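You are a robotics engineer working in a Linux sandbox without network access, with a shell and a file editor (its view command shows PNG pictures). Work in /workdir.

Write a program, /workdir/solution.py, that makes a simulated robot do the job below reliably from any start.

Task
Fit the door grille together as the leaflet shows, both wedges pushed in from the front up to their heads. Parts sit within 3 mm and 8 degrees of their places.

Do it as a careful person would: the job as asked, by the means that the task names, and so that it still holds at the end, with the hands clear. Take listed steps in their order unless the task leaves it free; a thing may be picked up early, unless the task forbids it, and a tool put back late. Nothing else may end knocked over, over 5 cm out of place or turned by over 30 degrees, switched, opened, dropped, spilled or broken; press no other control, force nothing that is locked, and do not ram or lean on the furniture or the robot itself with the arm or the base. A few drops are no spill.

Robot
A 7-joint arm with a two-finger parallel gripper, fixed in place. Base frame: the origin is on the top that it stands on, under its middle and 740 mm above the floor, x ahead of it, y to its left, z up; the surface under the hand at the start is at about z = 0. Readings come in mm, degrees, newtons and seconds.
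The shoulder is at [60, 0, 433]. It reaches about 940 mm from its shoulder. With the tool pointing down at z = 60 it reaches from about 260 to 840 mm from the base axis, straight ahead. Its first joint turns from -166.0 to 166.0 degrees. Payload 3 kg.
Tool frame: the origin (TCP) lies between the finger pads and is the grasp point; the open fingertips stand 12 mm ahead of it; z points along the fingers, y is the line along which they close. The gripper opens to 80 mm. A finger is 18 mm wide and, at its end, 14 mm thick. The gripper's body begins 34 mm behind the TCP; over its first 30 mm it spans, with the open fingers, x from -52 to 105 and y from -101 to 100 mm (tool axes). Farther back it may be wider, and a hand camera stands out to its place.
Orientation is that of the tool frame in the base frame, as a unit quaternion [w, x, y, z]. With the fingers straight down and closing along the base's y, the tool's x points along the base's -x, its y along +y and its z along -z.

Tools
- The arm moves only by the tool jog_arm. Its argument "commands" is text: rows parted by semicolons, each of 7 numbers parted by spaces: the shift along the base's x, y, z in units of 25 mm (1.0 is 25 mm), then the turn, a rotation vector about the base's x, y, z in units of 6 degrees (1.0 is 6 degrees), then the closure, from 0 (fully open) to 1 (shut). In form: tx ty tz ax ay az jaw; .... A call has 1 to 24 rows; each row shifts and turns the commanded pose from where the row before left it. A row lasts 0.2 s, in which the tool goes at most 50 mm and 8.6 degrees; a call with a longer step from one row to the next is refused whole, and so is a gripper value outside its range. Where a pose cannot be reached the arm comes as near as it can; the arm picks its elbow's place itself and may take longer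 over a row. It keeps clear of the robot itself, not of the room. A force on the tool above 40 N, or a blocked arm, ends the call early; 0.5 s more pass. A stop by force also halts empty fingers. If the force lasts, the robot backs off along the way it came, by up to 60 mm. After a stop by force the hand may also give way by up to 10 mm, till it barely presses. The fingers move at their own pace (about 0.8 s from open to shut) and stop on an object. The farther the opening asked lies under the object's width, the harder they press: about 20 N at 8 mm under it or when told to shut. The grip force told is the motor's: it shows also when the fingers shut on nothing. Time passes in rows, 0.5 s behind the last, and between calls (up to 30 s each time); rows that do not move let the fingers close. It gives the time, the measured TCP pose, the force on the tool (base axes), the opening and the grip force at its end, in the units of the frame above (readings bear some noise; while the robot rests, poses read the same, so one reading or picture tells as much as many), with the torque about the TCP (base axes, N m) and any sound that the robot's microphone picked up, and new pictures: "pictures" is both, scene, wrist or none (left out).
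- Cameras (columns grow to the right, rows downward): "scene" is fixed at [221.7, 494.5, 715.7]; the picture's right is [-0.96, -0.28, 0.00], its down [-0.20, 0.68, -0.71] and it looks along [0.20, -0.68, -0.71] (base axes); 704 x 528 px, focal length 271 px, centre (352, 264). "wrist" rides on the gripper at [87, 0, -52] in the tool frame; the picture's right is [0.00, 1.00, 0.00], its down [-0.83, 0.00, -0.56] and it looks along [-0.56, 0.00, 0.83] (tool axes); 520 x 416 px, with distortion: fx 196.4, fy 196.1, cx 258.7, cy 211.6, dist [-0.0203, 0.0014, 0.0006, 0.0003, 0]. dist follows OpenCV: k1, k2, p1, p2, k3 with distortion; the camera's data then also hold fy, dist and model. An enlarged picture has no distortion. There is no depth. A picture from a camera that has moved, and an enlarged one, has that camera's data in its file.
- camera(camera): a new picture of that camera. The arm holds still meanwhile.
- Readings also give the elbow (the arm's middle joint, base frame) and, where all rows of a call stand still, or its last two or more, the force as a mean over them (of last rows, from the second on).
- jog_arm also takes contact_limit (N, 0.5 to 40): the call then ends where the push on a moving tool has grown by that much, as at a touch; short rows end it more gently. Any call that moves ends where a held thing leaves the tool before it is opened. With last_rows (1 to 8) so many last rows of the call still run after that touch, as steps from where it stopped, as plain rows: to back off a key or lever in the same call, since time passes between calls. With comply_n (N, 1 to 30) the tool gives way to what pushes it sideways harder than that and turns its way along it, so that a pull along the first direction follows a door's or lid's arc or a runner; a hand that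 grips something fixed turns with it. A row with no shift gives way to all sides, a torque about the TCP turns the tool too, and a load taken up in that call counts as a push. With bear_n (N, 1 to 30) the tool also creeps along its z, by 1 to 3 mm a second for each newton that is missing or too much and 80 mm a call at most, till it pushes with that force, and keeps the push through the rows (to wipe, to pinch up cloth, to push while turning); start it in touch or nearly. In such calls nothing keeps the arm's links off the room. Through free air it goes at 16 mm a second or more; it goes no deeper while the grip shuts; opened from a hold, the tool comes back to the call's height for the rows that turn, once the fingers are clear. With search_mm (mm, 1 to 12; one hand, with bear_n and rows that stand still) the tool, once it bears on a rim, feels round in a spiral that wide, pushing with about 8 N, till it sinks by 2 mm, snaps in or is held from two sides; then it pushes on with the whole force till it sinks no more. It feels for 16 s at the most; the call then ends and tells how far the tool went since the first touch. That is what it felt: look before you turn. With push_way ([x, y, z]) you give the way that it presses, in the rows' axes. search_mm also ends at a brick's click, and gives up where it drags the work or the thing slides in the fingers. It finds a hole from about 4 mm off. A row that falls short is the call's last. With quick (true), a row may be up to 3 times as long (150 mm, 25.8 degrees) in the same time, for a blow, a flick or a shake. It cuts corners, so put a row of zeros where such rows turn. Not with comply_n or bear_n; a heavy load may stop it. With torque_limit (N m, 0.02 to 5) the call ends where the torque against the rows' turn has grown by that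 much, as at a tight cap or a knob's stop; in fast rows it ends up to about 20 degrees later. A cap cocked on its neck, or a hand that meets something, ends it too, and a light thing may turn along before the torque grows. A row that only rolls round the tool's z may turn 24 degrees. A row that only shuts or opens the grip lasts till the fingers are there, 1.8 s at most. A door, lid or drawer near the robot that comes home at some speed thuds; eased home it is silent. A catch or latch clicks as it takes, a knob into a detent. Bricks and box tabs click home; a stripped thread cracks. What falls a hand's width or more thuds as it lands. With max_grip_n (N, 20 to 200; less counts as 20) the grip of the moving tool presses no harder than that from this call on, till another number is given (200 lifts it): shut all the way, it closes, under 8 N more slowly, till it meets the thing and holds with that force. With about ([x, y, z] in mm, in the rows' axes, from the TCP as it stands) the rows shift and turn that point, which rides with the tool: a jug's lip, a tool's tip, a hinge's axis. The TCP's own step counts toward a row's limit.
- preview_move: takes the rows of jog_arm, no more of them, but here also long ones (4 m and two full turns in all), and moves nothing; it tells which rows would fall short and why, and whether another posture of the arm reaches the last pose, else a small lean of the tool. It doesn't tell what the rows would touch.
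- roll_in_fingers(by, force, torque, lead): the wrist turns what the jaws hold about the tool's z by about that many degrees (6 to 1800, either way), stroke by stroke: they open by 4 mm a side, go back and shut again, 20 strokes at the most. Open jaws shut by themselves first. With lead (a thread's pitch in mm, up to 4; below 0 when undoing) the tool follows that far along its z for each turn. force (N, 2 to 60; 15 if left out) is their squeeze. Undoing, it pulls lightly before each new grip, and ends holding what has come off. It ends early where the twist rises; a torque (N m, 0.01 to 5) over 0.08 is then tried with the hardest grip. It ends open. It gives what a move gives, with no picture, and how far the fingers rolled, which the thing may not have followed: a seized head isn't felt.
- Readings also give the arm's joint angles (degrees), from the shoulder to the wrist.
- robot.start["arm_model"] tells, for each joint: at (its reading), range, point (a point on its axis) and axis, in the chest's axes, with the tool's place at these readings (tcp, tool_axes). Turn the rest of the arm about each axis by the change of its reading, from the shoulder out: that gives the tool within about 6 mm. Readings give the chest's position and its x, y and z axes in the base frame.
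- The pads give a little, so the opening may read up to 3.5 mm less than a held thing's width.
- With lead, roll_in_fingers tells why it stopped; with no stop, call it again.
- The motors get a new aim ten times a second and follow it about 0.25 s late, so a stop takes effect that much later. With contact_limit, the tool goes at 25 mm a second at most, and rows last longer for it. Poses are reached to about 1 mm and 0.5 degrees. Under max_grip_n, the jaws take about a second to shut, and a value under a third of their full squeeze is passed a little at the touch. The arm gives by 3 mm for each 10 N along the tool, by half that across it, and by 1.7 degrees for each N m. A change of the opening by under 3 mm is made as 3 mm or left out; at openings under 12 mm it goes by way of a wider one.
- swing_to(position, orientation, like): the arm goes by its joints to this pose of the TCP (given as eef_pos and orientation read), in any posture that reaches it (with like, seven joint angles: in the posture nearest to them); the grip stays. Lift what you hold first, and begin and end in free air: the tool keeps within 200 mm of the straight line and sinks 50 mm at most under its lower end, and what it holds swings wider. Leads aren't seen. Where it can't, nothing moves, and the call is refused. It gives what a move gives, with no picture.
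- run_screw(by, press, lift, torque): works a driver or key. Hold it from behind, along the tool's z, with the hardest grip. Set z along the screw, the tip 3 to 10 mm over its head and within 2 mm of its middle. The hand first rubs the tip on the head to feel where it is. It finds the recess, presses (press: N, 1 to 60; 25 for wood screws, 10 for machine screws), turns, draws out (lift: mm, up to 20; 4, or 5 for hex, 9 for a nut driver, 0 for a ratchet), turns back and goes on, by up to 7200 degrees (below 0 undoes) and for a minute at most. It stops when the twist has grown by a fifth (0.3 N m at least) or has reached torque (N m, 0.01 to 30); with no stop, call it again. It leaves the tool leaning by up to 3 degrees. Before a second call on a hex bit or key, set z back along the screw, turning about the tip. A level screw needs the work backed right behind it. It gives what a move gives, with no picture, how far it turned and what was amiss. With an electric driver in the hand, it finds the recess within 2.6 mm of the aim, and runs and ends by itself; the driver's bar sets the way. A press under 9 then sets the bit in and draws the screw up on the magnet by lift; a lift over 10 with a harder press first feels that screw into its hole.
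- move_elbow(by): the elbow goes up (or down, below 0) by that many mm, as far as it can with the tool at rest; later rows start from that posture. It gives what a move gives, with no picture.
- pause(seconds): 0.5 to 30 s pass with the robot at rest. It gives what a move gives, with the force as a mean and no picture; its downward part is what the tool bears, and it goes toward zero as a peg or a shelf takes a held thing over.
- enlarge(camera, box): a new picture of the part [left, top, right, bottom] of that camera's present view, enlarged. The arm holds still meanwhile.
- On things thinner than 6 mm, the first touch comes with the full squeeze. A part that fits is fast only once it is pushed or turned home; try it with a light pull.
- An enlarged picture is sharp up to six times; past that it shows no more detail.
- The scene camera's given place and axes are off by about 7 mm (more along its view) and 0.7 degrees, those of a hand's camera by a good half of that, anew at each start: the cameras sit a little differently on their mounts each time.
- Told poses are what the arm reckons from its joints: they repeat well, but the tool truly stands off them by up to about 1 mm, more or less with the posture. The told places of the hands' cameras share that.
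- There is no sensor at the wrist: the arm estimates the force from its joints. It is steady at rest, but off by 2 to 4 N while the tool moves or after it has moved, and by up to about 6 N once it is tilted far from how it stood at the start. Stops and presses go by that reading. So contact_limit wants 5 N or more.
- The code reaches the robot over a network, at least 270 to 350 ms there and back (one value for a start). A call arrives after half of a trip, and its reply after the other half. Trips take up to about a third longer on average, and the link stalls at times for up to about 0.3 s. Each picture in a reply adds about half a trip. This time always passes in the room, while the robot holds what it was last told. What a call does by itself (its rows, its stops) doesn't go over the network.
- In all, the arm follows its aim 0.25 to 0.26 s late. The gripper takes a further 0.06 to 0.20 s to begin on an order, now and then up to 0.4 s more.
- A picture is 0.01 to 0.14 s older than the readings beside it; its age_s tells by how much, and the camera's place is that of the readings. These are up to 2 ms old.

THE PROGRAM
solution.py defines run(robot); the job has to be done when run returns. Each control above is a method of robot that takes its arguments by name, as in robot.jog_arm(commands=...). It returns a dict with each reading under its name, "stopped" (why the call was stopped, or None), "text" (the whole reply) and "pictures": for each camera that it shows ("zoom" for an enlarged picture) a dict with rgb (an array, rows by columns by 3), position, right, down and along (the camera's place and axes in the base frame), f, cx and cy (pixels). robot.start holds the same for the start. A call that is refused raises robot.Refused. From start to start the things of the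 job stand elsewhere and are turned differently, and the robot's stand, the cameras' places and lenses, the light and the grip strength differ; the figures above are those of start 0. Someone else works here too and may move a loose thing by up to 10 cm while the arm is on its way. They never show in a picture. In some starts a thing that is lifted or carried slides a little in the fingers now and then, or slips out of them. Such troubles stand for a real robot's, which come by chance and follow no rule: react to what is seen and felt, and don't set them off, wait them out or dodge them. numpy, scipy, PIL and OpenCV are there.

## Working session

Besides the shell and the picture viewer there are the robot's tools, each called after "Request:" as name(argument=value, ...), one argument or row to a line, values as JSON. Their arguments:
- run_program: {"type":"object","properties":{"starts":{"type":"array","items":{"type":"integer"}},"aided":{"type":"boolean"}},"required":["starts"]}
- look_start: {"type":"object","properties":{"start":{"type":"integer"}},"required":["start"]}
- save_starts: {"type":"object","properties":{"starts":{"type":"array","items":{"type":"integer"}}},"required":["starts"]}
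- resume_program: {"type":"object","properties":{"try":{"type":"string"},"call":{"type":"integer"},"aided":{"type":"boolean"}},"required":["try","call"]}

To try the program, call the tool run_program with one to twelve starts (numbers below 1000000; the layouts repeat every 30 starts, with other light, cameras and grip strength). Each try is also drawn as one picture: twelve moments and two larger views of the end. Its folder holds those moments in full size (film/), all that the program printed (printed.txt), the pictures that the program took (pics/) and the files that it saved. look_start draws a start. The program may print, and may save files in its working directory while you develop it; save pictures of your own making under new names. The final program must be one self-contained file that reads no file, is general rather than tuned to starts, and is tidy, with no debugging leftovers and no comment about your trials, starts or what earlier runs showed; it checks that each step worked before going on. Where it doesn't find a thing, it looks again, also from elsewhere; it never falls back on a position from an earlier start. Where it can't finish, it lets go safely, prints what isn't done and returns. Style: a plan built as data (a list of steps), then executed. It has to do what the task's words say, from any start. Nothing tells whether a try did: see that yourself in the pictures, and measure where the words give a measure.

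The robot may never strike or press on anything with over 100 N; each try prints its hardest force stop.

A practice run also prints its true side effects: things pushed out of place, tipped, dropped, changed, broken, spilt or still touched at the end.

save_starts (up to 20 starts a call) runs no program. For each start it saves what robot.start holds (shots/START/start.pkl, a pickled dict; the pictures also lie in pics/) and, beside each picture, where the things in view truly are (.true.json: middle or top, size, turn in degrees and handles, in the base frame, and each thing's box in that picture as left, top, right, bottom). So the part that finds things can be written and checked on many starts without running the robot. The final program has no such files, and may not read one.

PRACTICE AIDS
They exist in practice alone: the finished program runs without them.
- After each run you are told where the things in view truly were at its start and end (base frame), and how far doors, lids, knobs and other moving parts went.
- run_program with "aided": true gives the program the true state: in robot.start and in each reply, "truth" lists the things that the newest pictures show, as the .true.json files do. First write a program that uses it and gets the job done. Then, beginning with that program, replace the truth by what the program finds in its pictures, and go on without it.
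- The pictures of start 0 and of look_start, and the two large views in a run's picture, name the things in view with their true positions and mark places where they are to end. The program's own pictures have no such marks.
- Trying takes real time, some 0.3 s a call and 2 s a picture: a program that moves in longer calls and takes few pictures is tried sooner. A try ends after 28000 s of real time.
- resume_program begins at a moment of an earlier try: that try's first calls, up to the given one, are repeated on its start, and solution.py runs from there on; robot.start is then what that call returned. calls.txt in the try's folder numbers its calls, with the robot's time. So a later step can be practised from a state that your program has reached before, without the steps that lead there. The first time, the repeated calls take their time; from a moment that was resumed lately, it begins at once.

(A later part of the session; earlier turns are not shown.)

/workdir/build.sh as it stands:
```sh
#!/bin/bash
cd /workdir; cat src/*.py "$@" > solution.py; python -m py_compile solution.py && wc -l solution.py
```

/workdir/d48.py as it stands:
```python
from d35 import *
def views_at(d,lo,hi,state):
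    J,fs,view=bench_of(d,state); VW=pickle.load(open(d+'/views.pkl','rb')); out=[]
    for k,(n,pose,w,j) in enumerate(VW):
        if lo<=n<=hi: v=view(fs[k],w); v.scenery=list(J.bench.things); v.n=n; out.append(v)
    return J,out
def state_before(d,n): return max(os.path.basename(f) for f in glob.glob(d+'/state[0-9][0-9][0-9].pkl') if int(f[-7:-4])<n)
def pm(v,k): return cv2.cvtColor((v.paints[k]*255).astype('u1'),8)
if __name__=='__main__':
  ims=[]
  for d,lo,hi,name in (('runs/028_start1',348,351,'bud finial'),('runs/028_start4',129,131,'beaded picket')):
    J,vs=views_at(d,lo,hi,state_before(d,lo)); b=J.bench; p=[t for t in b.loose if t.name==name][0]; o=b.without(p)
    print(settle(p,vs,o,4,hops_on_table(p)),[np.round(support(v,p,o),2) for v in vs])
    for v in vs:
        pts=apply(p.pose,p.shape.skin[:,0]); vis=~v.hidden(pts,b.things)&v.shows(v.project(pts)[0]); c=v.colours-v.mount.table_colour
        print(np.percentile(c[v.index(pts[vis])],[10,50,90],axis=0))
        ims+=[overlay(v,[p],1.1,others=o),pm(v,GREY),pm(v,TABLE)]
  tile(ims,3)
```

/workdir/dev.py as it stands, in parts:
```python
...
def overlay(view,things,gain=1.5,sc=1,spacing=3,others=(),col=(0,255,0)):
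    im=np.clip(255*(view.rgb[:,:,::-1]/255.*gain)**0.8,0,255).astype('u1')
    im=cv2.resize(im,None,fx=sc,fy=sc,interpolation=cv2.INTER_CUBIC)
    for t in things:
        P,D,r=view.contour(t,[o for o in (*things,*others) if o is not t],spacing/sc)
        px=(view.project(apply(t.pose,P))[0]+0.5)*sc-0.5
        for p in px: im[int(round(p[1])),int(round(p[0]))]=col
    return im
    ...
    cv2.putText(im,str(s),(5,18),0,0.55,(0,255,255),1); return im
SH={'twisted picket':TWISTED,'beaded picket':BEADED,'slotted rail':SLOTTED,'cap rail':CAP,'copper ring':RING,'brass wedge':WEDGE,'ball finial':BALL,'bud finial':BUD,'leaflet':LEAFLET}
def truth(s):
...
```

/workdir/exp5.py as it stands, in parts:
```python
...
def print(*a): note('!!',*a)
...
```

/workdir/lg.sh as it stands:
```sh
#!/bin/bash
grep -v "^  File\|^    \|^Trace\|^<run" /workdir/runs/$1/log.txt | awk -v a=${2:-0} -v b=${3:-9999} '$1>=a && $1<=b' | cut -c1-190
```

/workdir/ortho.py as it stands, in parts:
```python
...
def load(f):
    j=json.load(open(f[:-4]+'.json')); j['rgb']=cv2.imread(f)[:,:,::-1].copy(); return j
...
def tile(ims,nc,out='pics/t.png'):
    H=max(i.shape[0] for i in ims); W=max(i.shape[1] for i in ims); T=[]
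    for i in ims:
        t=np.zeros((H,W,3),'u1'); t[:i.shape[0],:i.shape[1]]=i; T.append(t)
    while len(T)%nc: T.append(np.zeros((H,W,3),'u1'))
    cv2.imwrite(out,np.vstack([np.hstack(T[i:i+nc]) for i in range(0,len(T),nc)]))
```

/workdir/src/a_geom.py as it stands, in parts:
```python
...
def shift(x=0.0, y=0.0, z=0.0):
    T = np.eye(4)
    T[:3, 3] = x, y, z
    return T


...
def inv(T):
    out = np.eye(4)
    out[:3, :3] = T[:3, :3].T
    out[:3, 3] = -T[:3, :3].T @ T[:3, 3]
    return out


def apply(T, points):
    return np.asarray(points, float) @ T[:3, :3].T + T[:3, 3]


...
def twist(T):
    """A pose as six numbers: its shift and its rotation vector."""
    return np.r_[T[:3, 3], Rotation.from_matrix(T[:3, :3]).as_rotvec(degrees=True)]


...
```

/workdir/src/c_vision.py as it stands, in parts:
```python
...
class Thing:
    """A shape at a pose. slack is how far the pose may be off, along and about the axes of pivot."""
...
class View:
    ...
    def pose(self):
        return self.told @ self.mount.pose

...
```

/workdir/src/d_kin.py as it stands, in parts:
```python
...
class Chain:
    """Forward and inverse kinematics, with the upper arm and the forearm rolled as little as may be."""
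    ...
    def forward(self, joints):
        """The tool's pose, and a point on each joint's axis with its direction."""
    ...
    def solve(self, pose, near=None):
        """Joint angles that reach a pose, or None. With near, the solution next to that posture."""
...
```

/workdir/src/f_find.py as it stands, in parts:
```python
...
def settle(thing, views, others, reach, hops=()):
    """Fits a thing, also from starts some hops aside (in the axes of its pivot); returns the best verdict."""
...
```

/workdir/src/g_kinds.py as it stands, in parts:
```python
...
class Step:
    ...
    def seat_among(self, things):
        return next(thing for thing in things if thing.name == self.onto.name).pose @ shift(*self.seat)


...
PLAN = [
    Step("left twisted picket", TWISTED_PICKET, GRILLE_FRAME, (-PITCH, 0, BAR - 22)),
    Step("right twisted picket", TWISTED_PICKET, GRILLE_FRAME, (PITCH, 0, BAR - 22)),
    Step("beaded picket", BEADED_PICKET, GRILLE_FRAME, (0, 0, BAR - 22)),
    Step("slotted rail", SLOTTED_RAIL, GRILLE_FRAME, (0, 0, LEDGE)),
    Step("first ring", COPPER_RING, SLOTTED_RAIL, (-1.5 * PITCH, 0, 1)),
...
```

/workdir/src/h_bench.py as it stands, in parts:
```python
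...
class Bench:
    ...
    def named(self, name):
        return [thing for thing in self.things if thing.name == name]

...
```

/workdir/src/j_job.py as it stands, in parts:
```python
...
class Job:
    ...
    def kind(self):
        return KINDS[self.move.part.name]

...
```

```bash
cd /workdir && export OMP_NUM_THREADS=1 OPENBLAS_NUM_THREADS=1 && cat d35.py | head -30; cat src/f_find.py | sed -n 1,211p
```

```text
from dev import *
from types import SimpleNamespace as NS
def bench_of(d,state='state_end.pkl'):
    W=pickle.load(open(f'{d}/{state}','rb')); m=Mount((1,)*6,W['mount'],W['colour']); cam=untwist(np.median(W['cam'],0))
    vs=[]
    for f in sorted(glob.glob(d+'/pics/*.png'),key=lambda f:int(os.path.basename(f).split('_')[0])):
        if '/000_' in f: continue
        vs.append(f)
    def view(f,w=80):
        v=View(load(f),m); v.name=os.path.basename(f); v.hand=[Thing('h',hand_shape(w),v.told@inv(cam))]; return v
    J=Job(NS(start=W['start'])); b,a=J.bench,J.arm
    SHAPES={k.name:k.shape for k in (*KINDS.values(),GRILLE_FRAME,LEAFLET_STAND,*HOLDERS)}; SHAPES['stand']=STAND
    b.things=[Thing(n,SHAPES[n],p,s,v) for n,p,s,v in W['things']]; b.loose=[b.things[i] for i in W['loose']]
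    J.fitted={PLAN[k]:b.things[i] for k,i in W['fitted'].items()}; b.base,b.planes,b.bare,b.votes=W['base'],W['planes'],W['bare'],W.get('votes'); J.truth=W.get('truth')
    b.hunches=[Thing(n,SHAPES[n],p,s,v) for n,p,s,v in W.get('hunches',())]
    a.mount=m; a.lens.mount=m; a.camera_readings,a.aim,a.pose,a.joints,a.opening,a.width,J.barred=(W[k] for k in 'cam aim pose joints opening width barred'.split())
    return J,vs,view
if __name__=='__main__':
  ims=[]
  for s in (5,8):
    J,fs,view=bench_of(f'runs/025_start{s}'); b=J.bench; vs=[view(f) for f in fs[-4:]]
    T={5:(21,-646,133),8:(506,-7,-125)}[s]; rest=LEAFLET_STAND.rests[0]; t=rest.thing('l',shift(*T[:2])@turn(Z,T[2]))
    print(s,'true',settle(t,vs,b.things,10),[np.round(support(v,t,b.things),2) for v in vs],t.middle,yaw_of(t.pose))
    for k in (1,4):
        print([(round(float(p),2),pl[:2,3].round()) for p,pl in proposals(vs[:k],b.things,rest,b.places(b.base[:3,3],450,8),yaw_of(b.base),5)])
        print([(round(float(sc),2),th.middle.round(),round(yaw_of(th.pose))) for sc,th in b.sightings(LEAFLET_STAND,[rest],vs[:k],b.base[:3,3],450,1)])
    v=vs[1]; ims+=[overlay(v,[t],gain=1),cv2.cvtColor((v.paints[PAPER]*255).astype('u1'),8)]
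    pts=apply(t.pose,LEAFLET.skin[::20,0]); print(np.percentile((v.colours-v.mount.table_colour)[v.index(pts)],[25,50,75],axis=0))
  tile(ims,2)


# ---------------------------------------------------------------------------
# Finding things anywhere in a picture
# ---------------------------------------------------------------------------

SHORT_LIST = 1000                           # places that are rated in full after a first, rough rating


class Rest:
    """A way in which a shape may stand or lie, at some height over the table.

    period is the turn about the vertical after which it looks the same, lean how far it may be tilted."""

    def __init__(self, shape, period, rotation=np.eye(4), height=0.0, lean=0.1):
        corners = apply(rotation, shape.corners)
        self.shape, self.period, self.height, self.lean = shape, period, height, lean
        self.pose = shift(*-(corners.min(0) + corners.max(0))[:2] / 2, height - corners[:, 2].min()) @ rotation
        self.span = np.linalg.norm(apply(self.pose, shape.corners)[:, :2], axis=1).max()
        self.step = float(np.clip(self.span / 25, 2.5, 8))
        self.release = self.pose            # where the fingers let go of it

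    def tipped(self, axis, degrees, height=0.0):
        """The same rest, reached by letting go of the shape while it leans, some height over the table."""
        rest, leaning = copy(self), turn(axis, degrees) @ self.pose
        foot = self.shape.corners[apply(leaning, self.shape.corners)[:, 2].argmin()]
        rest.release = shift(*apply(self.pose, foot)[:2], height) @ shift(*-apply(leaning, foot)) @ leaning
        return rest

    def thing(self, name, place):
        """The shape resting at a place on the table, free to slide and turn there."""
        slack = (5, 5, 0.02 + (self.lean > 1), self.lean, self.lean, 10 if self.period else 0)
        return Thing(name, self.shape, place @ self.pose, slack, inv(self.pose))

    @cached_property
    def marks(self):
        """Points of the shape that show from above, their paints, and points just beside it."""
        skin = self.shape.skin
        upward = skin[:, 1] @ self.pose[2, :3]
        shows = (upward > -0.2) & ~self.shape.contains(skin.sum(1))
        weight = np.cumsum(shows * (upward + 0.5))
        chosen = np.searchsorted(weight, np.linspace(0.005, 0.995, 80) * weight[-1])
        corners = apply(self.pose, self.shape.corners)
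        hull = corners[ConvexHull(corners[:, :2]).vertices]
        way = np.r_[0, np.cumsum(np.linalg.norm((np.roll(hull, -1, 0) - hull)[:, :2], axis=1))]
        at = np.linspace(0, way[-1], 36, endpoint=False)
        rim = np.transpose([np.interp(at, way[:-1], column, period=way[-1]) for column in hull.T])
        outward = unit(np.cross(np.roll(rim, -1, 0) - np.roll(rim, 1, 0), Z))
        return apply(self.pose, skin[chosen, 0]), self.shape.paint[chosen], rim + (1.5 + 1.2 * self.step) * outward


def grid(centre, radius, step):
    """Points on a level disc."""
    offsets = np.mgrid[-radius:radius + 1:step, -radius:radius + 1:step, 0:1].reshape(3, -1).T
    return centre + offsets[np.linalg.norm(offsets, axis=1) <= radius]


def commonest_colours(view, points):
    """Up to three colours that cover the most of these points."""
    pixels = view.project(points)[0]
    u, v = pixels[view.shows(pixels)].round().astype(int).T
    colours, found = view.colours[v, u], []
    while len(found) < 3 and len(colours) > 20:
        distance = (((colours[:, None] - colours[::4]) / (0.15, 0.015, 0.02)) ** 2).sum(2)
        alike = distance[:, (distance < 1).sum(0).argmax()] < 5
        found.append(np.median(colours[alike], 0))
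        colours = colours[~alike]
    return found


def proposals(views, things, rest, places, heading):
    """Scores and places where a resting shape's paints suit what the things leave uncovered."""
    points, paints, beside = rest.marks
    main = np.bincount(paints).argmax()
    covers = [view.cover(things, main) for view in views]

    def sample(view, cover, where, pictures, *which):
        at = view.index(where)
        shows = cover[at] < where[..., 2]
        return np.where(shows, pictures[(*which, *at)], 0), shows

    layers = np.array_split(points[paints == main][np.argsort(points[paints == main, 2])], 3)[::-1]
    probes = np.array([layer[np.linalg.norm(layer[:, :2], axis=1).argmin()] for layer in layers])
    probes = np.concatenate([apply(turn(Z, yaw), probes) for yaw in range(0, 360, 90)])
    suits, seen = found = np.zeros((2, len(views), len(places)))
    for k, (view, cover) in enumerate(zip(views, covers)):
        near = view.shows(view.project(places + Z * probes[0, 2])[0], -40)
        found[:, k, near] = np.max(sample(view, cover, places[near, None] + probes, view.signs, main), 2)
    turns = math.ceil(math.radians(rest.period) * rest.span / (2 * rest.step)) or 1
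    yaws = heading + np.linspace(0, rest.period, turns, endpoint=False)
    grounds = [0.25 * view.paints[[TABLE, WOOD]].max(0).astype(np.float32) - 0.5 * view.signs[main] for view in views]

    def rate(which, every):
        sums = np.zeros((4, len(which), turns))
        for (k, yaw), (view, cover, ground, near) in product(enumerate(yaws), zip(views, covers, grounds, seen > 0)):
            on, off = (places[which[near[which]], None] + apply(turn(Z, yaw), p[::every]) for p in (points, beside))
            samples = (*sample(view, cover, on, view.signs, paints[::every]), *sample(view, cover, off, ground))
            sums[:, near[which], k] += [values.mean(1, float) for values in samples]
        return sums[0] / (sums[1] + 0.15) + sums[2] / (sums[3] + 0.15)

    likely = np.flatnonzero(suits.sum(0) > 0.35 * seen.sum(0))
    if len(likely) > SHORT_LIST:
        likely = likely[np.argsort(-rate(likely, 7).max(1))[:SHORT_LIST]]
    scores, places = rate(likely, 1), places[likely]
    best = scores.max(1)
    while best.max(initial=0) > 0.25:
        i = best.argmax()
        score, place = scores[i].max(), shift(*places[i]) @ turn(Z, yaws[scores[i].argmax()])
        yield score, place
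        if rest.period == 360 and scores[i, scores[i].argmax() - turns // 2] > score - 0.15:
            yield score, place @ turn(Z, 180)
        distance = np.linalg.norm(places - places[i], axis=1)
        best -= (distance < 6 + 1.5 * rest.step) + 0.03 * (distance < 50)


def support(view, thing, others):
    """How well a picture bears out a thing's edges and its paints (0 to 1), and how much of it shows."""
    every = 1 + len(thing.shape.skin) // 500
    skin, paints = thing.shape.skin[::every], thing.shape.paint[::every]
    points = apply(thing.pose, skin[:, 0])
    pixels = view.project(points)[0]
    if not view.shows(pixels).any():
        return 0.0, 0.0, 0.0
    facing = (unit(view.pose[:3, 3] - points) * (skin[:, 1] @ thing.pose[:3, :3].T)).sum(1).clip(0)
    facing *= ~view.hidden(points, [thing])
    seen = facing * view.shows(pixels) * ~view.hidden(points, others)
    edges, directions, rim = view.contour(thing, others, 3.0)
    if rim.sum() < 6 or not seen.any():
        return 0.0, 0.0, 0.0
    edges = apply(thing.pose, edges[rim])
    edge_pixels, normals = view.across(edges, directions[rim] @ thing.pose[:3, :3].T)
    reach = np.maximum(1.3 * view.f[0] / view.project(edges)[1], 1.8)
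    offset, strength = view.nearest_edges(edge_pixels, normals, reach)
    borne = strength * np.maximum(1 - (offset / reach) ** 2, 0)
    facing_each_way = (normals @ circle(2, 0, n=24)[:12, :2].T) ** 4
    weakest = ((borne @ facing_each_way + 2 * borne.mean()) / (facing_each_way.sum(0) + 2)).min()
    return ((borne.mean() + weakest) / 2,
            view.paints[(paints, *view.index(points))] @ seen / seen.sum(), seen.sum() / facing.sum())


def verdict(thing, views, others):
    """How well several pictures bear a thing out (0 to 1); None if too little of it shows."""
    edges, paints, seen = np.transpose([support(view, thing, others) for view in views])
    enough = min(0.35, 45 / np.ptp(thing.shape.bounds, axis=0).max())
    return np.average(edges * paints, weights=seen ** 2) if seen.sum() > enough else None


def exposure(thing, views, others):
    """A weight (0 to 1) for a find that is partly hidden, even in the two pictures that show the most of it."""
    return math.sqrt(np.mean(sorted(support(view, thing, others)[2] for view in views)[-2:]))


def hops_on_table(thing):
    """Other starts for the fit of a resting thing.

    The holes of a rail also match when it is half a pitch off, and the sides of a picket all along its length."""
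    size = np.ptp(thing.shape.bounds, axis=0)
    holes_show, tall_lies = size[0] > 200 and abs(thing.pose[2, 2]) > 0.5, size[2] > 100 and thing.pose[2, 2] < 0.7
    ways = both_ways(3 * X, 3 * Y, *[PITCH / 2 * X] * int(holes_show), *[7.5 * X, 15 * X] * int(tall_lies))
    yaws = both_ways(math.degrees(10 / size.max())) if thing.slack[5] else ()
    return [*(shift(*way) for way in ways), *(turn(Z, yaw) for yaw in yaws)]


def settle(thing, views, others, reach, hops=()):
    """Fits a thing, also from starts some hops aside (in the axes of its pivot); returns the best verdict."""
    def attempt(pose, reaches):
        trial = replace(thing, pose=pose)
        fit([trial], views, others, reaches=reaches)
        return verdict(trial, views, others) or 0.0, trial.pose

    score, thing.pose = attempt(thing.pose, np.geomspace(reach, 1, 5))
    for _ in range(3):
        trials = [attempt(thing.pose @ thing.pivot @ hop @ inv(thing.pivot), (2, 1.4, 1)) for hop in hops]
        better, pose = max(trials, key=lambda trial: trial[0], default=(0, None))
        if better < 1.04 * score + 0.01:
            break
        score, thing.pose = better, pose
    return score


def loosen(thing, views, others, score):
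    """Lets a resting thing lean where several pictures show that it does; returns the verdict on it."""
    level = inv(thing.pose) @ shift(*thing.middle) @ turn(Z, yaw_of(thing.pose @ thing.pivot))
    tilts = np.degrees(5 / np.ptp(apply(inv(level), thing.shape.corners), axis=0)[1::-1]) * 2
    trial = replace(thing, slack=(5, 5, 5, *tilts, 10), pivot=level)
    hops = [*(turn(axis) for axis in both_ways(X * tilts[0], Y * tilts[1])), shift(z=4), *hops_on_table(thing)]
    leaning = settle(trial, views, others, 3, hops)
    if leaning < 1.15 * score + 0.02 or trial.corners[:, 2].min() < -2:
        return score
    thing.pose, thing.slack = trial.pose, (5, 5, 0.1, 0.2, 0.2, 10)
    thing.pivot = inv(trial.pose) @ shift(*trial.middle) @ turn(Z, yaw_of(trial.pose @ level))
    return leaning


def tell_apart(thing, views, others, score, lookalikes):
    """Tries a thing in the other poses in which it looks much the same; returns the best verdict."""
    trials = [replace(thing, pose=thing.pose @ alike, pivot=inv(alike) @ thing.pivot) for alike in lookalikes]
    for trial in trials:
        if trial.corners[:, 2].min() > -2 and (better := settle(trial, views, others, 1.5)) > score:
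            score, thing.pose, thing.pivot = better, trial.pose, trial.pivot
    return score


def overlaps(thing, other, share=0.2):
    """Whether more than a share of a thing lies inside another."""
    if np.linalg.norm(thing.middle - other.middle) > sum(np.linalg.norm(np.ptp(t.shape.bounds, axis=0)) / 2
                                                        for t in (thing, other)):
        return False
    skin = thing.shape.skin[::1 + len(thing.shape.skin) // 400]
    points = apply(inv(other.pose) @ thing.pose, skin[:, 0] - 1.2 * skin[:, 1])
    return other.shape.contains(points).mean() > share
```

```bash
cd /workdir && export OMP_NUM_THREADS=1 OPENBLAS_NUM_THREADS=1 && ./build.sh >/dev/null; cat > d90.py <<'E'
from d48 import *
d='runs/041_start30'
J,vs=views_at(d,260,264,state_before(d,260)); b=J.bench
step=PLAN[6]; goal=step.seat_among(b.things)
part=Thing(step.kind.name,step.kind.shape,goal); o=[t for t in b.things if t not in b.loose or t.name!='copper ring']
print([v.n for v in vs])
ims=[]
for v in vs:
    print(v.n, np.round(apply(inv(goal),v.pose[:3,3])), np.round(inv(goal)[:3,:3]@v.pose[:3,2],2))
    for sl in (0.2,0.6,1.2):
        res=[]
        for off in [shift(z=k) for k in (0,5,10,16,24)]:
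            t=replace(part,pose=goal@off,slack=(sl,sl,2.2,.05,.05,.05),pivot=inv(off))
            s=settle(t,[v],o,2); res.append((round(s,2),twist(inv(goal)@t.pose)[:3].round(1).tolist()))
        print('  ',sl,res)
    rail=replace(b.named('slotted rail')[0],slack=(2,2,2,.02,.02,.02),pivot=np.eye(4)); p=rail.pose
    s=settle(rail,[v],[t for t in o if t.name!='slotted rail']+[part],3); print('  rail',round(s,2),twist(inv(p)@rail.pose)[:3].round(1))
    ims.append(overlay(v,[part,b.named('slotted rail')[0]],1.1))
tile(ims,3)
E
python d90.py
```

```text
[260, 262, 264]
260 [ 81.  -3. 147.] [-0.56 -0.   -0.83]
   0.2 [(np.float64(0.43), [0.1, 0.4, 0.5]), (np.float64(0.2), [0.1, 0.3, 8.6]), (np.float64(0.19), [-0.0, 0.3, 12.1]), (np.float64(0.16), [-0.0, 0.3, 14.9]), (np.float64(0.11), [-0.3, 0.1, 23.0])]
   0.6 [(np.float64(0.43), [1.9, 0.4, 2.6]), (np.float64(0.23), [0.4, 0.4, 8.1]), (np.float64(0.2), [-0.2, 0.3, 12.1]), (np.float64(0.16), [-0.1, 0.3, 14.8]), (np.float64(0.1), [-1.9, 0.2, 21.9])]
   1.2 [(np.float64(0.44), [4.3, 0.4, 5.3]), (np.float64(0.23), [1.9, 0.4, 8.5]), (np.float64(0.19), [-0.3, 0.3, 12.1]), (np.float64(0.17), [-0.2, 0.3, 14.7]), (np.float64(0.12), [-3.2, 0.2, 20.5])]
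  rail 0.8 [-0.1  0.7 -0.1]
262 [  -5. -108.  258.] [-0.    0.43 -0.9 ]
   0.2 [(np.float64(0.22), [0.5, 0.4, -0.1]), (np.float64(0.61), [0.6, 1.2, 2.5]), (np.float64(0.29), [0.3, 0.3, 7.7]), (np.float64(0.06), [-0.1, -0.5, 17.2]), (np.float64(0.06), [0.4, -0.2, 23.4])]
   0.6 [(np.float64(0.25), [0.6, 1.3, -2.0]), (np.float64(0.63), [0.6, 2.1, 0.7]), (np.float64(0.29), [0.3, 1.0, 6.4]), (np.float64(0.07), [-0.5, -2.5, 20.9]), (np.float64(0.06), [0.4, -0.5, 23.9])]
   1.2 [(np.float64(0.26), [0.6, 1.5, -2.4]), (np.float64(0.63), [0.6, 2.2, 0.5]), (np.float64(0.29), [0.4, 1.3, 5.6]), (np.float64(0.07), [-0.6, -3.3, 22.5]), (np.float64(0.06), [0.4, -0.5, 23.9])]
  rail 0.29 [-0.2 -2.4  3.5]
264 [  -6. -108.  258.] [-0.    0.43 -0.9 ]
   0.2 [(np.float64(0.2), [0.3, 0.4, -0.3]), (np.float64(0.6), [0.5, 1.1, 2.5]), (np.float64(0.29), [0.4, 0.2, 7.7]), (np.float64(0.06), [-0.2, -0.5, 17.1]), (np.float64(0.06), [0.3, -0.3, 23.6])]
   0.6 [(np.float64(0.24), [0.4, 1.3, -2.1]), (np.float64(0.63), [0.5, 1.9, 0.9]), (np.float64(0.31), [0.6, 0.7, 6.6]), (np.float64(0.07), [-0.6, -2.6, 21.2]), (np.float64(0.06), [0.3, -0.6, 24.1])]
   1.2 [(np.float64(0.25), [0.5, 1.6, -2.9]), (np.float64(0.62), [0.5, 2.1, 0.6]), (np.float64(0.31), [0.6, 1.0, 5.9]), (np.float64(0.07), [-0.6, -3.5, 22.9]), (np.float64(0.06), [0.3, -0.7, 24.3])]
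  rail 0.29 [-0.4 -2.4  3.5]
```

```bash
cd /workdir && grep -l "arm was blocked" runs/0[2-4]*/log.txt | while read f; do echo $f; grep "arm was blocked" $f | cut -c1-120; done; ls runs/041_start30 | grep -v "^o[0-9]" | grep -v state; sed -n 322,329p runs/041_start30/calls.txt | cut -c1-400; cat runs/041_start30/printed.txt | tail -5; cat src/e_arm.py
```

```text
runs/028_start3/log.txt
355 730s   stop: row 11: the arm was blocked (forearm on something [2.2 3.7 0.1]
runs/028_start6/log.txt
68 222s   stop: row 13: the arm was blocked; the commanded pose i [-0.3 -0.6 0.6]
runs/030_start12/log.txt
418 942s   stop: row 9: the arm was blocked (forearm on something  [-0.8 2.0 -1.4]
runs/030_start2/log.txt
399 840s   stop: row 10: the arm was blocked; the commanded pose i [-0.3 0.6 -1.3]
runs/041_start30/log.txt
326 656s   stop: row 19: the arm was blocked (forearm on something [0.9 0.5 -0.4]
runs/041_start44/log.txt
148 414s   stop: row 3: the arm was blocked (forearm on something  [-0.2 -1.5 0.2]
runs/045_start44/log.txt
657 1448s   stop: row 9: the arm was blocked (forearm on something  [0.6 -1.9 0.5]
calls.txt
film
film.png
log.txt
pics
printed.txt
solution.py
views.pkl
322 644.0 s jog_arm
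323 646.6 s swing_to
324 649.7 s swing_to
325 651.6 s jog_arm
326 656.5 s jog_arm
327 657.9 s jog_arm
328 660.0 s jog_arm
329 661.9 s jog_arm
7 setbacks 14 fitted; t 1514.1 cpu 322 MB 320


# ---------------------------------------------------------------------------
# Moving the arm and taking pictures
# ---------------------------------------------------------------------------

EMPTY = 2.0                                 # an opening under which the fingers hold nothing


class Setback(Exception):
    """A move or a check went wrong; the step has to be looked at anew."""


class Slip(Setback):
    def __init__(self):
        super().__init__("it has left the fingers")


class Blocked(Setback):
    def __init__(self):
        super().__init__("the arm was stopped on its way")


class Arm:
    """The robot's calls in terms of poses. aim is the commanded pose, pose the measured one."""

    def __init__(self, robot):
        self.robot, self.chain = robot, Chain(robot.start)
        self.mount = Mount((4, 4, 4, 0.5, 0.5, 0.5))
        self.opening = 80.0
        self.note(robot.start)
        self.aim = self.pose
        self.lens = View(robot.start["pictures"]["wrist"], self.mount)
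        self.camera_readings = [twist(inv(self.pose) @ self.lens.told)]

    @property
    def camera(self):
        """The wrist camera's told place in the tool frame."""
        return untwist(np.median(self.camera_readings, 0))

    @property
    def span(self):
        """How far the fingers stand apart."""
        return max(self.opening, self.width)

    @property
    def lag(self):
        """Where the aim lies as seen from the measured pose; it stays about the same while the arm goes on."""
        return inv(self.pose) @ self.aim

    def note(self, reply):
        """Takes over a reply's readings; tells whether the call ran to its end."""
        self.pose = shift(*reply["eef_pos"])
        self.pose[:3, :3] = Rotation.from_quat(np.roll(reply["orientation"], -1)).as_matrix()
        self.joints, self.width = np.array(reply["joint angles"], float), reply["grip_width"]
        self.force = np.array(reply["ft_force"], float)
        if reply["stopped"]:
            self.aim = self.pose
            if "left the tool" in reply["stopped"]:
                raise Slip()
        return not reply["stopped"]

    def rows(self, steps):
        return ";".join(" ".join(f"{v:.5f}" for v in (*step[:3] / 25, *step[3:] / 6, 1 - self.opening / 80))
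                        for step in steps)

    def jog(self, steps, **options):
        return all(self.note(self.robot.jog_arm(commands=self.rows(steps[i:i + 24]), pictures="none", **options))
                   for i in range(0, len(steps), 24))

    def line(self, *goals, pace=25.0, **options):
        """Goes straight from pose to pose, pace mm a row; tells whether it got there unhindered."""
        steps = []
        for goal in goals:
            count = max(1, math.ceil((apart(self.aim, goal) / (pace, 5)).max()))
            steps += [way_between(self.aim, goal) / count] * count
            self.aim = goal
        return self.jog(steps, **options)

    def wipe(self, way, force):
        """Goes a level way while bearing down with a force."""
        self.line(shift(*way) @ self.aim, pace=max(4, np.linalg.norm(way) / 23), bear_n=force, push_way=[0, 0, -1],
                  contact_limit=2 * force)
        self.aim = self.pose

    def reaches(self, *goals):
        """Whether the robot itself expects to get through these poses."""
        steps = [way_between(a, b) for a, b in pairwise([self.aim, *goals])]
        return "fall short" not in self.robot.preview_move(commands=self.rows(steps))["text"]

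    def swing(self, last):
        """Goes by the joints to a posture, or along the same way by short straight lines."""
        goal = self.chain.forward(last)[0]
        quaternion = np.roll(Rotation.from_matrix(goal[:3, :3]).as_quat(), 1)
        try:
            reply = self.robot.swing_to(position=goal[:3, 3].tolist(), orientation=quaternion.tolist(),
                                        like=last.tolist())
        except self.robot.Refused:
            postures = np.linspace(self.joints, last, 2 + int(np.abs(last - self.joints).max() / 10))
            return self.line(*(self.chain.forward(joints)[0] for joints in postures[1:]))
        self.aim = goal
        return self.note(reply)

    def jaws(self, opening):
        if opening != self.opening:
            self.opening = float(opening)
            self.jog([np.zeros(6)])

    def wait(self):
        self.note(self.robot.pause(seconds=1.5))

    def view(self, points=None):
        """A picture from the wrist, enlarged to the part that shows these points if that gains anything."""
        box = None
        if points is not None:
            self.lens.told = self.pose @ self.camera
            box = self.lens.box_around(points)
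        reply = self.robot.camera(camera="wrist") if box is None else self.robot.enlarge(camera="wrist", box=box)
        view = View(reply["pictures"]["wrist" if box is None else "zoom"], self.mount)
        self.camera_readings.append(twist(inv(self.pose) @ view.told))
        self.pose = view.told @ inv(self.camera)
        view.hand = [Thing("hand", hand_shape(self.width), self.pose)]
        return view

    def pad_views(self):
        """Pictures of the open finger tips, with the camera placed in the tool frame."""
        views = [self.view(apply(self.pose, piece.corners * (2, 1, 2))) for piece in PADS.pieces]
        for view in views:
            view.told, view.hand = self.camera, []
        return views

    def facing(self, point, distance, yaw, tilt):
        """The tool pose from which the wrist camera looks at a point."""
        pose = turn(Z, yaw) @ turn(Y, tilt) @ DOWN
        return shift(*(point - apply(pose @ self.camera, Z * distance))) @ pose
```

```bash
cd /workdir && cat src/d_kin.py
```

```text
# ---------------------------------------------------------------------------
# The arm's joints
# ---------------------------------------------------------------------------

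DOWN = np.diag([-1.0, 1.0, -1.0, 1.0])      # fingers straight down, camera towards the base's -x
WRIST = np.array([(-125, 52), (-165, 55), (-215, 56)])      # balls round the arm: place on the tool's z, radius
FOREARM = np.array([(0, 0, 58), (0, 45, 62), (0, 85, 62), (-60, 85, 52), (-120, 75, 52), (-70, 10, 52),
                    (-170, 35, 62), (-230, 0, 66), (-300, 0, 66)])  # places along joints 5 and 6, radius


class Chain:
    """Forward and inverse kinematics, with the upper arm and the forearm rolled as little as may be."""

    STIFF = np.array([0, 0, 4, 0, 1, 0, 0])

    def __init__(self, start):
        model = start["arm_model"]
        chest = shift(*start["chest position"])
        chest[:3, :3] = np.transpose(start["chest axes"])
        tool = shift(*model["tcp"])
        tool[:3, :3] = Rotation.from_matrix(np.transpose(model["tool_axes"])).as_matrix()
        self.tool = chest @ tool
        self.at = np.array(model["at"], float)
        self.points = apply(chest, model["point"])
        self.axes = unit(np.array(model["axis"], float) @ chest[:3, :3].T)
        self.cross = np.array([np.cross(np.eye(3), axis) for axis in self.axes])
        self.low, self.high = np.transpose(model["range"]) + [[8, 5, 8, 34, 8, 8, 10], [-8, -5, -8, -2, -8, -8, -10]]

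    def forward(self, joints):
        """The tool's pose, and a point on each joint's axis with its direction."""
        change = np.radians(joints - self.at)[:, None, None]
        turns = np.eye(3) + np.sin(change) * self.cross + (1 - np.cos(change)) * (self.cross @ self.cross)
        T, step, points, axes = np.eye(4), np.eye(4), np.empty((7, 3)), np.empty((7, 3))
        for i, (R, point, axis) in enumerate(zip(turns, self.points, self.axes)):
            points[i], axes[i] = T[:3, :3] @ point + T[:3, 3], T[:3, :3] @ axis
            step[:3, :3], step[:3, 3] = R, point - R @ point
            T = T @ step
        return T @ self.tool, points, axes

    def solve(self, pose, near=None):
        """Joint angles that reach a pose, or None. With near, the solution next to that posture."""
        if near is None:
            wrist = apply(pose, [0, 0, -200]) - self.points[0]
            joints = np.array([math.degrees(math.atan2(wrist[1], wrist[0])), 15, 0, 120, 0, 45, 0])
            left = inv(self.forward(joints)[0]) @ pose
            joints[6] = math.degrees(math.atan2(left[1, 0] - left[0, 1], left[0, 0] + left[1, 1]))
        else:
            joints = np.array(near, float)
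        for _ in range(30):
            tool, points, axes = self.forward(joints)
            miss = np.r_[(pose - tool)[:3, 3] / 300, Rotation.from_matrix((pose @ tool.T)[:3, :3]
                         - np.outer(pose[:3, 3], tool[:3, 3])).as_rotvec()]
            J = np.c_[np.cross(axes, tool[:3, 3] - points) / 300, axes].T
            u, gains, v = np.linalg.svd(J)
            step = np.degrees((miss @ u * gains / (gains ** 2 + 1e-4)) @ v[:6])
            step -= v[6] * (v[6] @ (self.STIFF * (joints + step))) / (v[6] @ (self.STIFF * v[6]) + 0.2)
            if np.abs(miss).max() < 2e-4 and np.abs(step).max() < 0.3:
                if near is None:
                    joints[6] = (joints[6] - self.low[6] + 20) % 360 + self.low[6] - 20
                return joints if ((joints >= self.low) & (joints <= self.high)).all() else None
            joints += step * min(1, 30 / np.abs(step).max())
        return None


@cache
def hand_boxes(opening):
    """The hand as boxes in the tool frame: lower and upper corners."""
    w = opening / 2
    fingers = [[(-9, w, -7), (9, w + 14.5, 12)], [(-10.5, w, -20), (10.5, w + 20, -7)],
               [(-11, w, -34), (11, w + 26, -20)]]
    mirrored = [[(low[0], -high[1], low[2]), (high[0], -low[1], high[2])] for low, high in fingers]
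    body = [[(-23, -104, -100), (23, 104, -32)], [(-31, -100, -102), (31, 100, -55)],
            [(-53, -28, -92), (0, 28, -47)], [(87, -21, -80), (112, 21, -39)],
            [(69, -21, -90), (100, 21, -51)], [(0, -12, -108), (90, 12, -66)], [(-26, -95, -145), (26, 95, -100)]]
    return np.array(fingers + mirrored + body, float)


def hand_shape(opening):
    shape = Shape()
    for low, high in hand_boxes(opening)[:7]:
        shape.box(*(high - low + 1)[:2], low[2], high[2] + 0.5, DARK, *((high + low) / 2)[:2], edged=False)
    return shape


def box_gaps(columns, boxes):
    """For each box, how far it stays from the nearest of some points, given as columns (40 mm at most)."""
    low, high = boxes.transpose(1, 2, 0)[..., None].astype(np.float32, order="C")
    columns = columns.compress(((columns > low.min(1) - 40) & (columns < high.max(1) + 40)).all(0), 1)
    outside = np.abs(columns[:, None] - (low + high) / 2) - (high - low) / 2
    return (np.sqrt((np.maximum(outside, 0) ** 2).sum(0)) + np.minimum(outside.max(0), 0)).min(1, initial=40)


def between(a, b, spacing):
    """Poses along the straight way from a to b."""
    way = way_between(a, b)
    count = math.ceil((apart(a, b) * (1, 2)).max() / spacing) + 1
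    return [shift(*(a[:3, 3] + k * way[:3])) @ turn(way[3:], k) @ shift(*-a[:3, 3]) @ a
            for k in np.linspace(0, 1, count)]


class Room:
    """Everything the arm has to keep off: points on things, and planes such as the table top."""

    LEAST = np.array([0.5, 0.5, 1.0])       # gaps that the fingers, the hand's body and a load must keep

    def __init__(self, chain, cloud, planes):
        self.chain, self.cloud, self.tree, self.planes = chain, cloud, cKDTree(cloud), np.array(planes, float)
        self.columns = np.vstack([cloud.T, np.ones(len(cloud))]).astype(np.float32, order="C")

    def box_gaps(self, pose, boxes):
        normals, offsets = self.planes[:, :3], self.planes[:, 3]
        to_planes = (apply(pose, boxes.mean(1)) @ normals.T + offsets
                     - (boxes[:, 1] - boxes[:, 0]) / 2 @ np.abs(normals @ pose[:3, :3]).T)
        return np.minimum(box_gaps(inv(pose)[:3].astype(np.float32) @ self.columns, boxes), to_planes.min(1))

    def gaps(self, pose, opening, load=None):
        """How far the fingers, the hand's body and a load, given in the tool frame, stay from everything."""
        hand = self.box_gaps(pose, hand_boxes(opening))
        carried = 40 if load is None else self.box_gaps(pose @ load.pose, load.shape.bounds[None])[0]
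        return np.array([hand[:6].min(), hand[6:].min(), carried])

    def links_gap(self, joints):
        """How far the wrist and the forearm stay from everything. A straight wrist may be rolled any way."""
        tool, points, axes = self.chain.forward(joints)
        centres = np.concatenate([apply(tool, WRIST[:, :1] * Z), points[4] + FOREARM[:, :2] @ axes[4:6]])
        room = np.c_[self.tree.query(centres)[0], centres @ self.planes[:, :3].T + self.planes[:, 3]]
        doubt = FOREARM[:, 1] / 2 * max(0, 1 - abs(joints[5]) / 25)
        return (room.min(1) - np.r_[WRIST[:, 1], FOREARM[:, 2] + doubt]).min()

    def toll(self, poses, opening, load=None, least=LEAST, joints=None):
        """How awkward it is to pass through these poses in straight lines: infinite where it can't be done."""
        if any((self.gaps(pose, opening, load) < least).any() for pose in poses):
            return math.inf
        passed = [pose for a, b in pairwise([poses[0], *poses]) for pose in between(a, b, 12)[1:]]
        gaps, bend = np.min([self.gaps(pose, opening, load) for pose in (poses[0], *passed)], 0), 0.0
        if (gaps < least).any():
            return math.inf
        for pose in poses:
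            before, joints = joints, self.chain.solve(pose, joints)
            if joints is None or (gap := self.links_gap(joints)) < 0:
                return math.inf
            bend = max(bend, abs(joints[4]) - 50, 2 * abs(joints[2]) - 50, 60 - 4 * gap,
                       0 if before is None else 2 * np.abs(joints - before).max() - 50)
        return ((3, 14) - gaps[:2]).clip(0) @ (0.3, 0.2) + ((1, 4) - gaps[:2]).clip(0) @ (6, 2) + bend / 15

    def swing_is_free(self, first, last, opening, load=None, leeway=0):
        """Whether the joints can go straight from one posture to the other."""
        path = np.linspace(first, last, int((np.abs(last - first) * (4, 4, 4, 4, 2, 2, 1)).max() / 9) + 2)
        margins = 16 - leeway + 14 * np.sin(np.linspace(0, np.pi, len(path))) * min(1, len(path) / 12)
        return all(self.gaps(self.chain.forward(joints)[0], opening, load).min() >= margin
                   and self.links_gap(joints) >= 5 - leeway for joints, margin in zip(path, margins))
```

```bash
cd /workdir && for x in "028_start3 355" "030_start12 418" "041_start30 326" "041_start44 148" "045_start44 657" "028_start6 68" "030_start2 399"; do set -- $x; echo == $1; ./lg.sh $1 $(($2-12)) $(($2+4)) | cut -c1-170; ls runs/$1/state*.pkl | tr '\n' ' ' | sed 's/runs[^ ]*state//g'; echo; done
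```

```text
== 028_start3
344 696s  sight 0.55 free 0.56 [-0.1 0 -0.6] hand [-0.3 0.3 0 -0.2] base [0.3 -0.1 -0.2] TRUE [0.3 1.5 -0.4] tilt 0/0
345 701s   stop: row 14: the force on the tool changed by as much  [1.6 2.6 0.3]
345 701s  pressed [-0.2 -0.6 1.0 -0.4 -0.1 0.1] F [1.6 2.6 0.3]
348 704s  look_over right ball fin [-0.3 0 0.5] 0.48 TRUE [-0.1 0.3 -0.3] tilt 0/0
348 704s STEP bud finial cpu 130
348 704s TAKE bud finial [-11 -394 22] cost 7.3 tilt 12 
353 726s  find ['bud fi']
353 726s  confirm bud finial True 0.36 [1.4 -0.5 0 -0.1 0.1 0] TRUE [0.1 1.0 0] tilt 0/0
355 730s   stop: row 11: the arm was blocked (forearm on something [2.2 3.7 0.1]
356 732s !! bud finial: the fingers met something
356 732s STEP bud finial cpu 138
356 732s TAKE bud finial [-10 -393 22] cost 10.9 tilt 22 
041.pkl 061.pkl 085.pkl 107.pkl 130.pkl 158.pkl 177.pkl 195.pkl 213.pkl 244.pkl 268.pkl 288.pkl 307.pkl 328.pkl 348.pkl 356.pkl _end.pkl 
== 030_start12
406 913s  sight 0.53 free 0.54 [0.4 0.2 -0.5] hand [1.3 0.3 0 0] base [0.5 0.5 -0.3] TRUE [0.8 0.5 0.5] tilt 0/0
408 919s  pressed [-0.8 -0.6 -0.7 0 0 -0.2] F [-1.3 0.9 6.5]
411 923s  look_over left ball fini [0 0.3 0.2] 0.50 TRUE [0.6 0.8 -0.3] tilt 0/0
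411 923s STEP right ball finial cpu 537
411 923s TAKE ball finial [275 -83 21] cost 1.5 tilt 12 
415 935s  confirm ball finial True 0.83 [-1.3 -0.4 0 -0.1 0.1 0] TRUE [-0.7 0.9 -0.1] tilt 0/0
418 942s   stop: row 9: the arm was blocked (forearm on something  [-0.8 2.0 -1.4]
421 946s  width 17.9
038.pkl 080.pkl 107.pkl 131.pkl 155.pkl 190.pkl 211.pkl 231.pkl 255.pkl 280.pkl 306.pkl 325.pkl 348.pkl 389.pkl 411.pkl 434.pkl 453.pkl _end.pkl 
== 041_start30
314 626s   stop: row 8: the force on the tool changed by as much a [2.6 -1.7 2.9]
316 628s  sight 0.59 free 0.59 [0 0 -0.5] hand [-1.0 0.6 0.7 -0.1] base [2.0 2.7 0] TRUE [-0.5 0.5 -0.9] tilt 6/0
317 631s   stop: row 8: the force on the tool changed by as much a [1.4 -1.6 1.9]
319 633s  sight 0.53 free 0.53 [0 0 -0.6] hand [-0.9 0.6 0.7 -0.2] base [1.7 2.5 0] TRUE [-0.1 -0.1 -1.3] tilt 6/0
319 633s  pressed [0.7 1.0 12 -0.1 0.1 -0.1] F [1.7 -1.8 0.3]
319 633s !! third ring: it did not go into its seat
319 633s STEP third ring cpu 128
325 652s   stop: row 6: the held thing left the tool; the commande [1.5 0.2 0.7]
326 656s   stop: row 19: the arm was blocked (forearm on something [0.9 0.5 -0.4]
050.pkl 070.pkl 097.pkl 121.pkl 146.pkl 179.pkl 200.pkl 223.pkl 231.pkl 264.pkl 273.pkl 371.pkl 381.pkl 408.pkl 423.pkl 440.pkl 453.pkl 530.pkl 546.pkl 570.pkl 596.pkl 618.pkl 635.pkl 658.pkl 681.pkl 704.pkl _end.pkl 
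== 041_start44
139 388s  confirm ball finial True 0.77 [-0.8 1.2 0 0 0 0] TRUE [1.3 -0.5 -0.2] tilt 0/0
139 388s STEP left twisted picket cpu 167
139 388s TAKE brass wedge [167 146 10] cost 25.9 tilt 42 makeshift to [371 553]
145 410s  confirm brass wedge True 0.68 [-0.2 -0.3 0 0 0 -0.5] TRUE [0.3 -0.2 0.5] tilt 0/0
148 414s   stop: row 3: the arm was blocked (forearm on something  [-0.2 -1.5 0.2]
149 415s !! left twisted picket: the fingers met something
149 415s STEP left twisted picket cpu 173
149 415s TAKE brass wedge [167 146 10] cost 26.9 tilt 40 makeshift to [371 553]
060.pkl 120.pkl 139.pkl 149.pkl 163.pkl 183.pkl 211.pkl 237.pkl 262.pkl 297.pkl 319.pkl 341.pkl 448.pkl 467.pkl 486.pkl 505.pkl 524.pkl 543.pkl 562.pkl 581.pkl _end.pkl 
== 045_start44
646 1426s  sight 0.64 free 0.64 [-0.1 0.1 -0.2] hand [-0.5 0 0 -0.2] base [-0.3 0 -0.2] TRUE [0.6 0.3 -0.1] tilt 0/0
648 1432s   stop: row 14: the force on the tool changed by as much  [-0.5 -2.1 1.6]
648 1432s  pressed [0.1 0.4 0.1 -0.3 0 0] F [-0.5 -2.1 1.6]
651 1436s  look_over right ball fin [-0.4 0.2 1.2] 0.48 TRUE [0.1 0.7 -0.4] tilt 0/0
651 1436s STEP bud finial cpu 59
651 1436s TAKE bud finial [334 135 22] cost 0.6 tilt 0 
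655 1445s  confirm bud finial True 0.41 [0.1 0.1 0 0 0.1 0] TRUE [0.2 0.4 0] tilt 0/0
657 1448s   stop: row 9: the arm was blocked (forearm on something  [0.6 -1.9 0.5]
658 1450s !! bud finial: the fingers met something
658 1450s STEP bud finial cpu 60
658 1450s TAKE bud finial [334 135 22] cost 0.6 tilt 0 
448.pkl 467.pkl 500.pkl 526.pkl 549.pkl 571.pkl 582.pkl 611.pkl 628.pkl 651.pkl 658.pkl 672.pkl _end.pkl 
== 028_start6
58 190s  confirm slotted rail True 0.49 [-0.2 0 -0.6 0 -0.1 0] TRUE [-13 -1.5 -1.0] tilt 42/91
60 196s   stop: row 13: the force on the tool passed its limit at [0.2 1.0 1.0]
61 198s !! left twisted picket: the fingers met something
61 198s STEP left twisted picket cpu 94
61 198s TAKE slotted rail [497 117 12] cost 11.9 tilt 1 makeshift to [490 253]
66 217s  confirm slotted rail True 0.42 [-0.1 0 1.0 0 0 0] TRUE [-13 -2.4 -1.0] tilt 41/91
68 222s   stop: row 13: the arm was blocked; the commanded pose i [-0.3 -0.6 0.6]
69 224s !! left twisted picket: the fingers met something
69 224s STEP left twisted picket cpu 104
69 224s TAKE slotted rail [497 118 12] cost 11.9 tilt 1 makeshift to [490 253]
039.pkl 044.pkl 053.pkl 061.pkl 069.pkl 077.pkl 101.pkl 124.pkl 146.pkl 150.pkl _end.pkl 
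== 030_start2
388 811s  confirm bud finial True 0.47 [0.6 -1.1 0 0 0 0] TRUE [0.6 0.4 0] tilt 0/0
393 820s  width 18.0
396 828s REFUSED swing_to it found no way there; nothing moved
399 840s   stop: row 10: the arm was blocked; the commanded pose i [-0.3 0.6 -1.3]
399 840s !! right wedge: the arm was stopped on its way
399 840s STEP right wedge cpu 211
400 842s EXC TypeError("unsupported operand type(s) for -: 'NoneType' and 'float'")
059.pkl 081.pkl 109.pkl 133.pkl 157.pkl 192.pkl 238.pkl 259.pkl 281.pkl 306.pkl 360.pkl 383.pkl _end.pkl 
```

```bash
cd /workdir && export OMP_NUM_THREADS=1 OPENBLAS_NUM_THREADS=1 && cat > d91.py <<'E'
from d48 import *
np.set_printoptions(precision=1,suppress=True,linewidth=200)
for d,n,st in (('028_start3',353,'state356.pkl'),('030_start12',415,'state411.pkl'),('041_start44',145,'state149.pkl'),('045_start44',655,'state658.pkl')):
    d='runs/'+d
    W=pickle.load(open(f'{d}/{st}','rb')); ch=Chain(W['start'])
    VW=pickle.load(open(d+'/views.pkl','rb'))
    v=[x for x in VW if x[0]<=n][-1]; j=v[3] if len(v)>3 else W['joints']
    print(d,v[0],'tcp',v[1][:3,3],'z',v[1][:3,2].round(2),'x',v[1][:3,0],'joints',j)
    for k in (0,37,55):
        jj=ch.solve(v[1]@shift(z=k),j)
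        if jj is None: print(None); continue
        t,p,a=ch.forward(jj); print('   ',k,jj,'elbow',p[3],'wrist',p[4],p[6])
    print('   things',[(t[0],t[1][:3,3].round()) for t in W['things'] if t[0] in('frame','leaflet','picket rack')], W['start']['arm_model']['range'])
E
python d91.py
```

```text
runs/028_start3 353 tcp [ -22.8 -391.3   71.4] z [ 0.2 -0.1 -1. ] x [-0.9  0.3 -0.2] joints [-112.8   31.3   14.   145.1   52.7    5.7 -138.1]
    0 [-131.3   33.6   21.4  149.5   -2.1    0.4  -95.7] elbow [ -74.9 -199.4  653.6] wrist [ -32.3 -298.1  275.8] [ -42.5 -386.   169.3]
    37 [-127.4   40.7   17.2  146.1   -7.8   -3.8  -91. ] elbow [ -82. -226.  621.] wrist [ -31.8 -297.8  238.1] [ -35.2 -388.   133. ]
    55 [-125.5   44.1   15.6  144.3   -9.    -5.5  -89.8] elbow [ -83.  -238.2  604.7] wrist [ -29.9 -298.3  220.1] [ -31.7 -388.9  115.4]
   things [('frame', array([  44., -471.,   -0.])), ('leaflet', array([-245., -530.,    0.])), ('picket rack', array([   9., -761.,   -0.]))] [[-164.0, 164.0], [-99.0, 99.0], [-164.0, 164.0], [6.0, 174.0], [-164.0, 164.0], [-33.0, 179.0], [-209.0, 119.0]]
runs/030_start12 415 tcp [278.4 -95.8  70.9] z [-0.1  0.2 -1. ] x [-0.2  0.9  0.2] joints [-53.3  30.5  31.7 166.6  49.8  -8.2   1.9]
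    0 [-47.6  27.9  10.1 170.2 -15.6  -8.6  52.3] elbow [ 218.9 -152.4  674.3] wrist [ 208.7 -103.3  284.8] [ 283.7 -115.5  168.9]
    37 [-41.8  38.    6.6 166.7 -12.1 -15.7  50.4] elbow [ 259.5 -165.7  631.5] wrist [207.9 -93.4 249. ] [ 281.7 -108.2  132.6]
    55 [-40.2  42.7   5.9 164.8 -11.  -18.5  49.8] elbow [ 275.3 -170.7  609.6] wrist [207.3 -89.1 231.5] [ 280.8 -104.6  115. ]
   things [('frame', array([418.,  -6.,  -0.])), ('leaflet', array([ 303., -267.,    0.])), ('picket rack', array([708., -41.,   0.]))] [[-164.0, 164.0], [-99.0, 99.0], [-164.0, 164.0], [6.0, 174.0], [-164.0, 164.0], [-33.0, 179.0], [-209.0, 119.0]]
runs/041_start44 145 tcp [202.1 134.1  39.1] z [-0.6  0.3 -0.7] x [-0.7  0.3  0.7] joints [  7.3  36.8  16.2 158.   53.8  26.   -7.2]
    0 [  6.8  37.   16.6 158.1  53.5  25.5  -6.9] elbow [308.9  53.3 637.8] wrist [273.9 112.5 251.2] [262.5 105.  113.3]
    37 [-20.6  52.9  24.1 160.7  -9.8   7.9  37.8] elbow [350.5 -73.3 563.4] wrist [234.8  59.5 212.3] [240.2 115.8  85.8]
    55 [-18.4  56.7  22.2 159.7 -11.8   4.8  39.4] elbow [360.4 -66.7 542.9] wrist [224.1  62.5 197.9] [229.3 121.   72.5]
   things [('frame', array([371., 293.,  -0.])), ('leaflet', array([580.,  66.,   0.])), ('picket rack', array([601., 473.,   0.]))] [[-164.0, 164.0], [-99.0, 99.0], [-164.0, 164.0], [6.0, 174.0], [-164.0, 164.0], [-33.0, 179.0], [-209.0, 119.0]]
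runs/045_start44 655 tcp [333.6 135.5  68.9] z [-0. -0. -1.] x [-0.3 -1.   0. ] joints [  32.7   32.3    8.   146.3  112.2   -4.6 -147.7]
    0 [  49.1   31.3   -5.7  149.7  103.2    3.  -133.8] elbow [219.7 171.9 660.4] wrist [288.5 211.5 275.7] [333.7 135.8 168.9]
    37 [  56.4   39.9  -12.3  144.3  113.8    8.5 -142. ] elbow [221.3 210.9 623.5] wrist [299.7 217.1 238.7] [333.7 135.7 131.9]
    55 [  58.    43.9  -13.6  142.   117.2   10.5 -144.4] elbow [223.2 224.7 605.2] wrist [303.  218.4 220.7] [333.7 135.7 113.9]
   things [('frame', array([371., 294.,   0.])), ('leaflet', array([580.,  66.,   0.])), ('picket rack', array([601., 473.,   0.]))] [[-164.0, 164.0], [-99.0, 99.0], [-164.0, 164.0], [6.0, 174.0], [-164.0, 164.0], [-33.0, 179.0], [-209.0, 119.0]]
```

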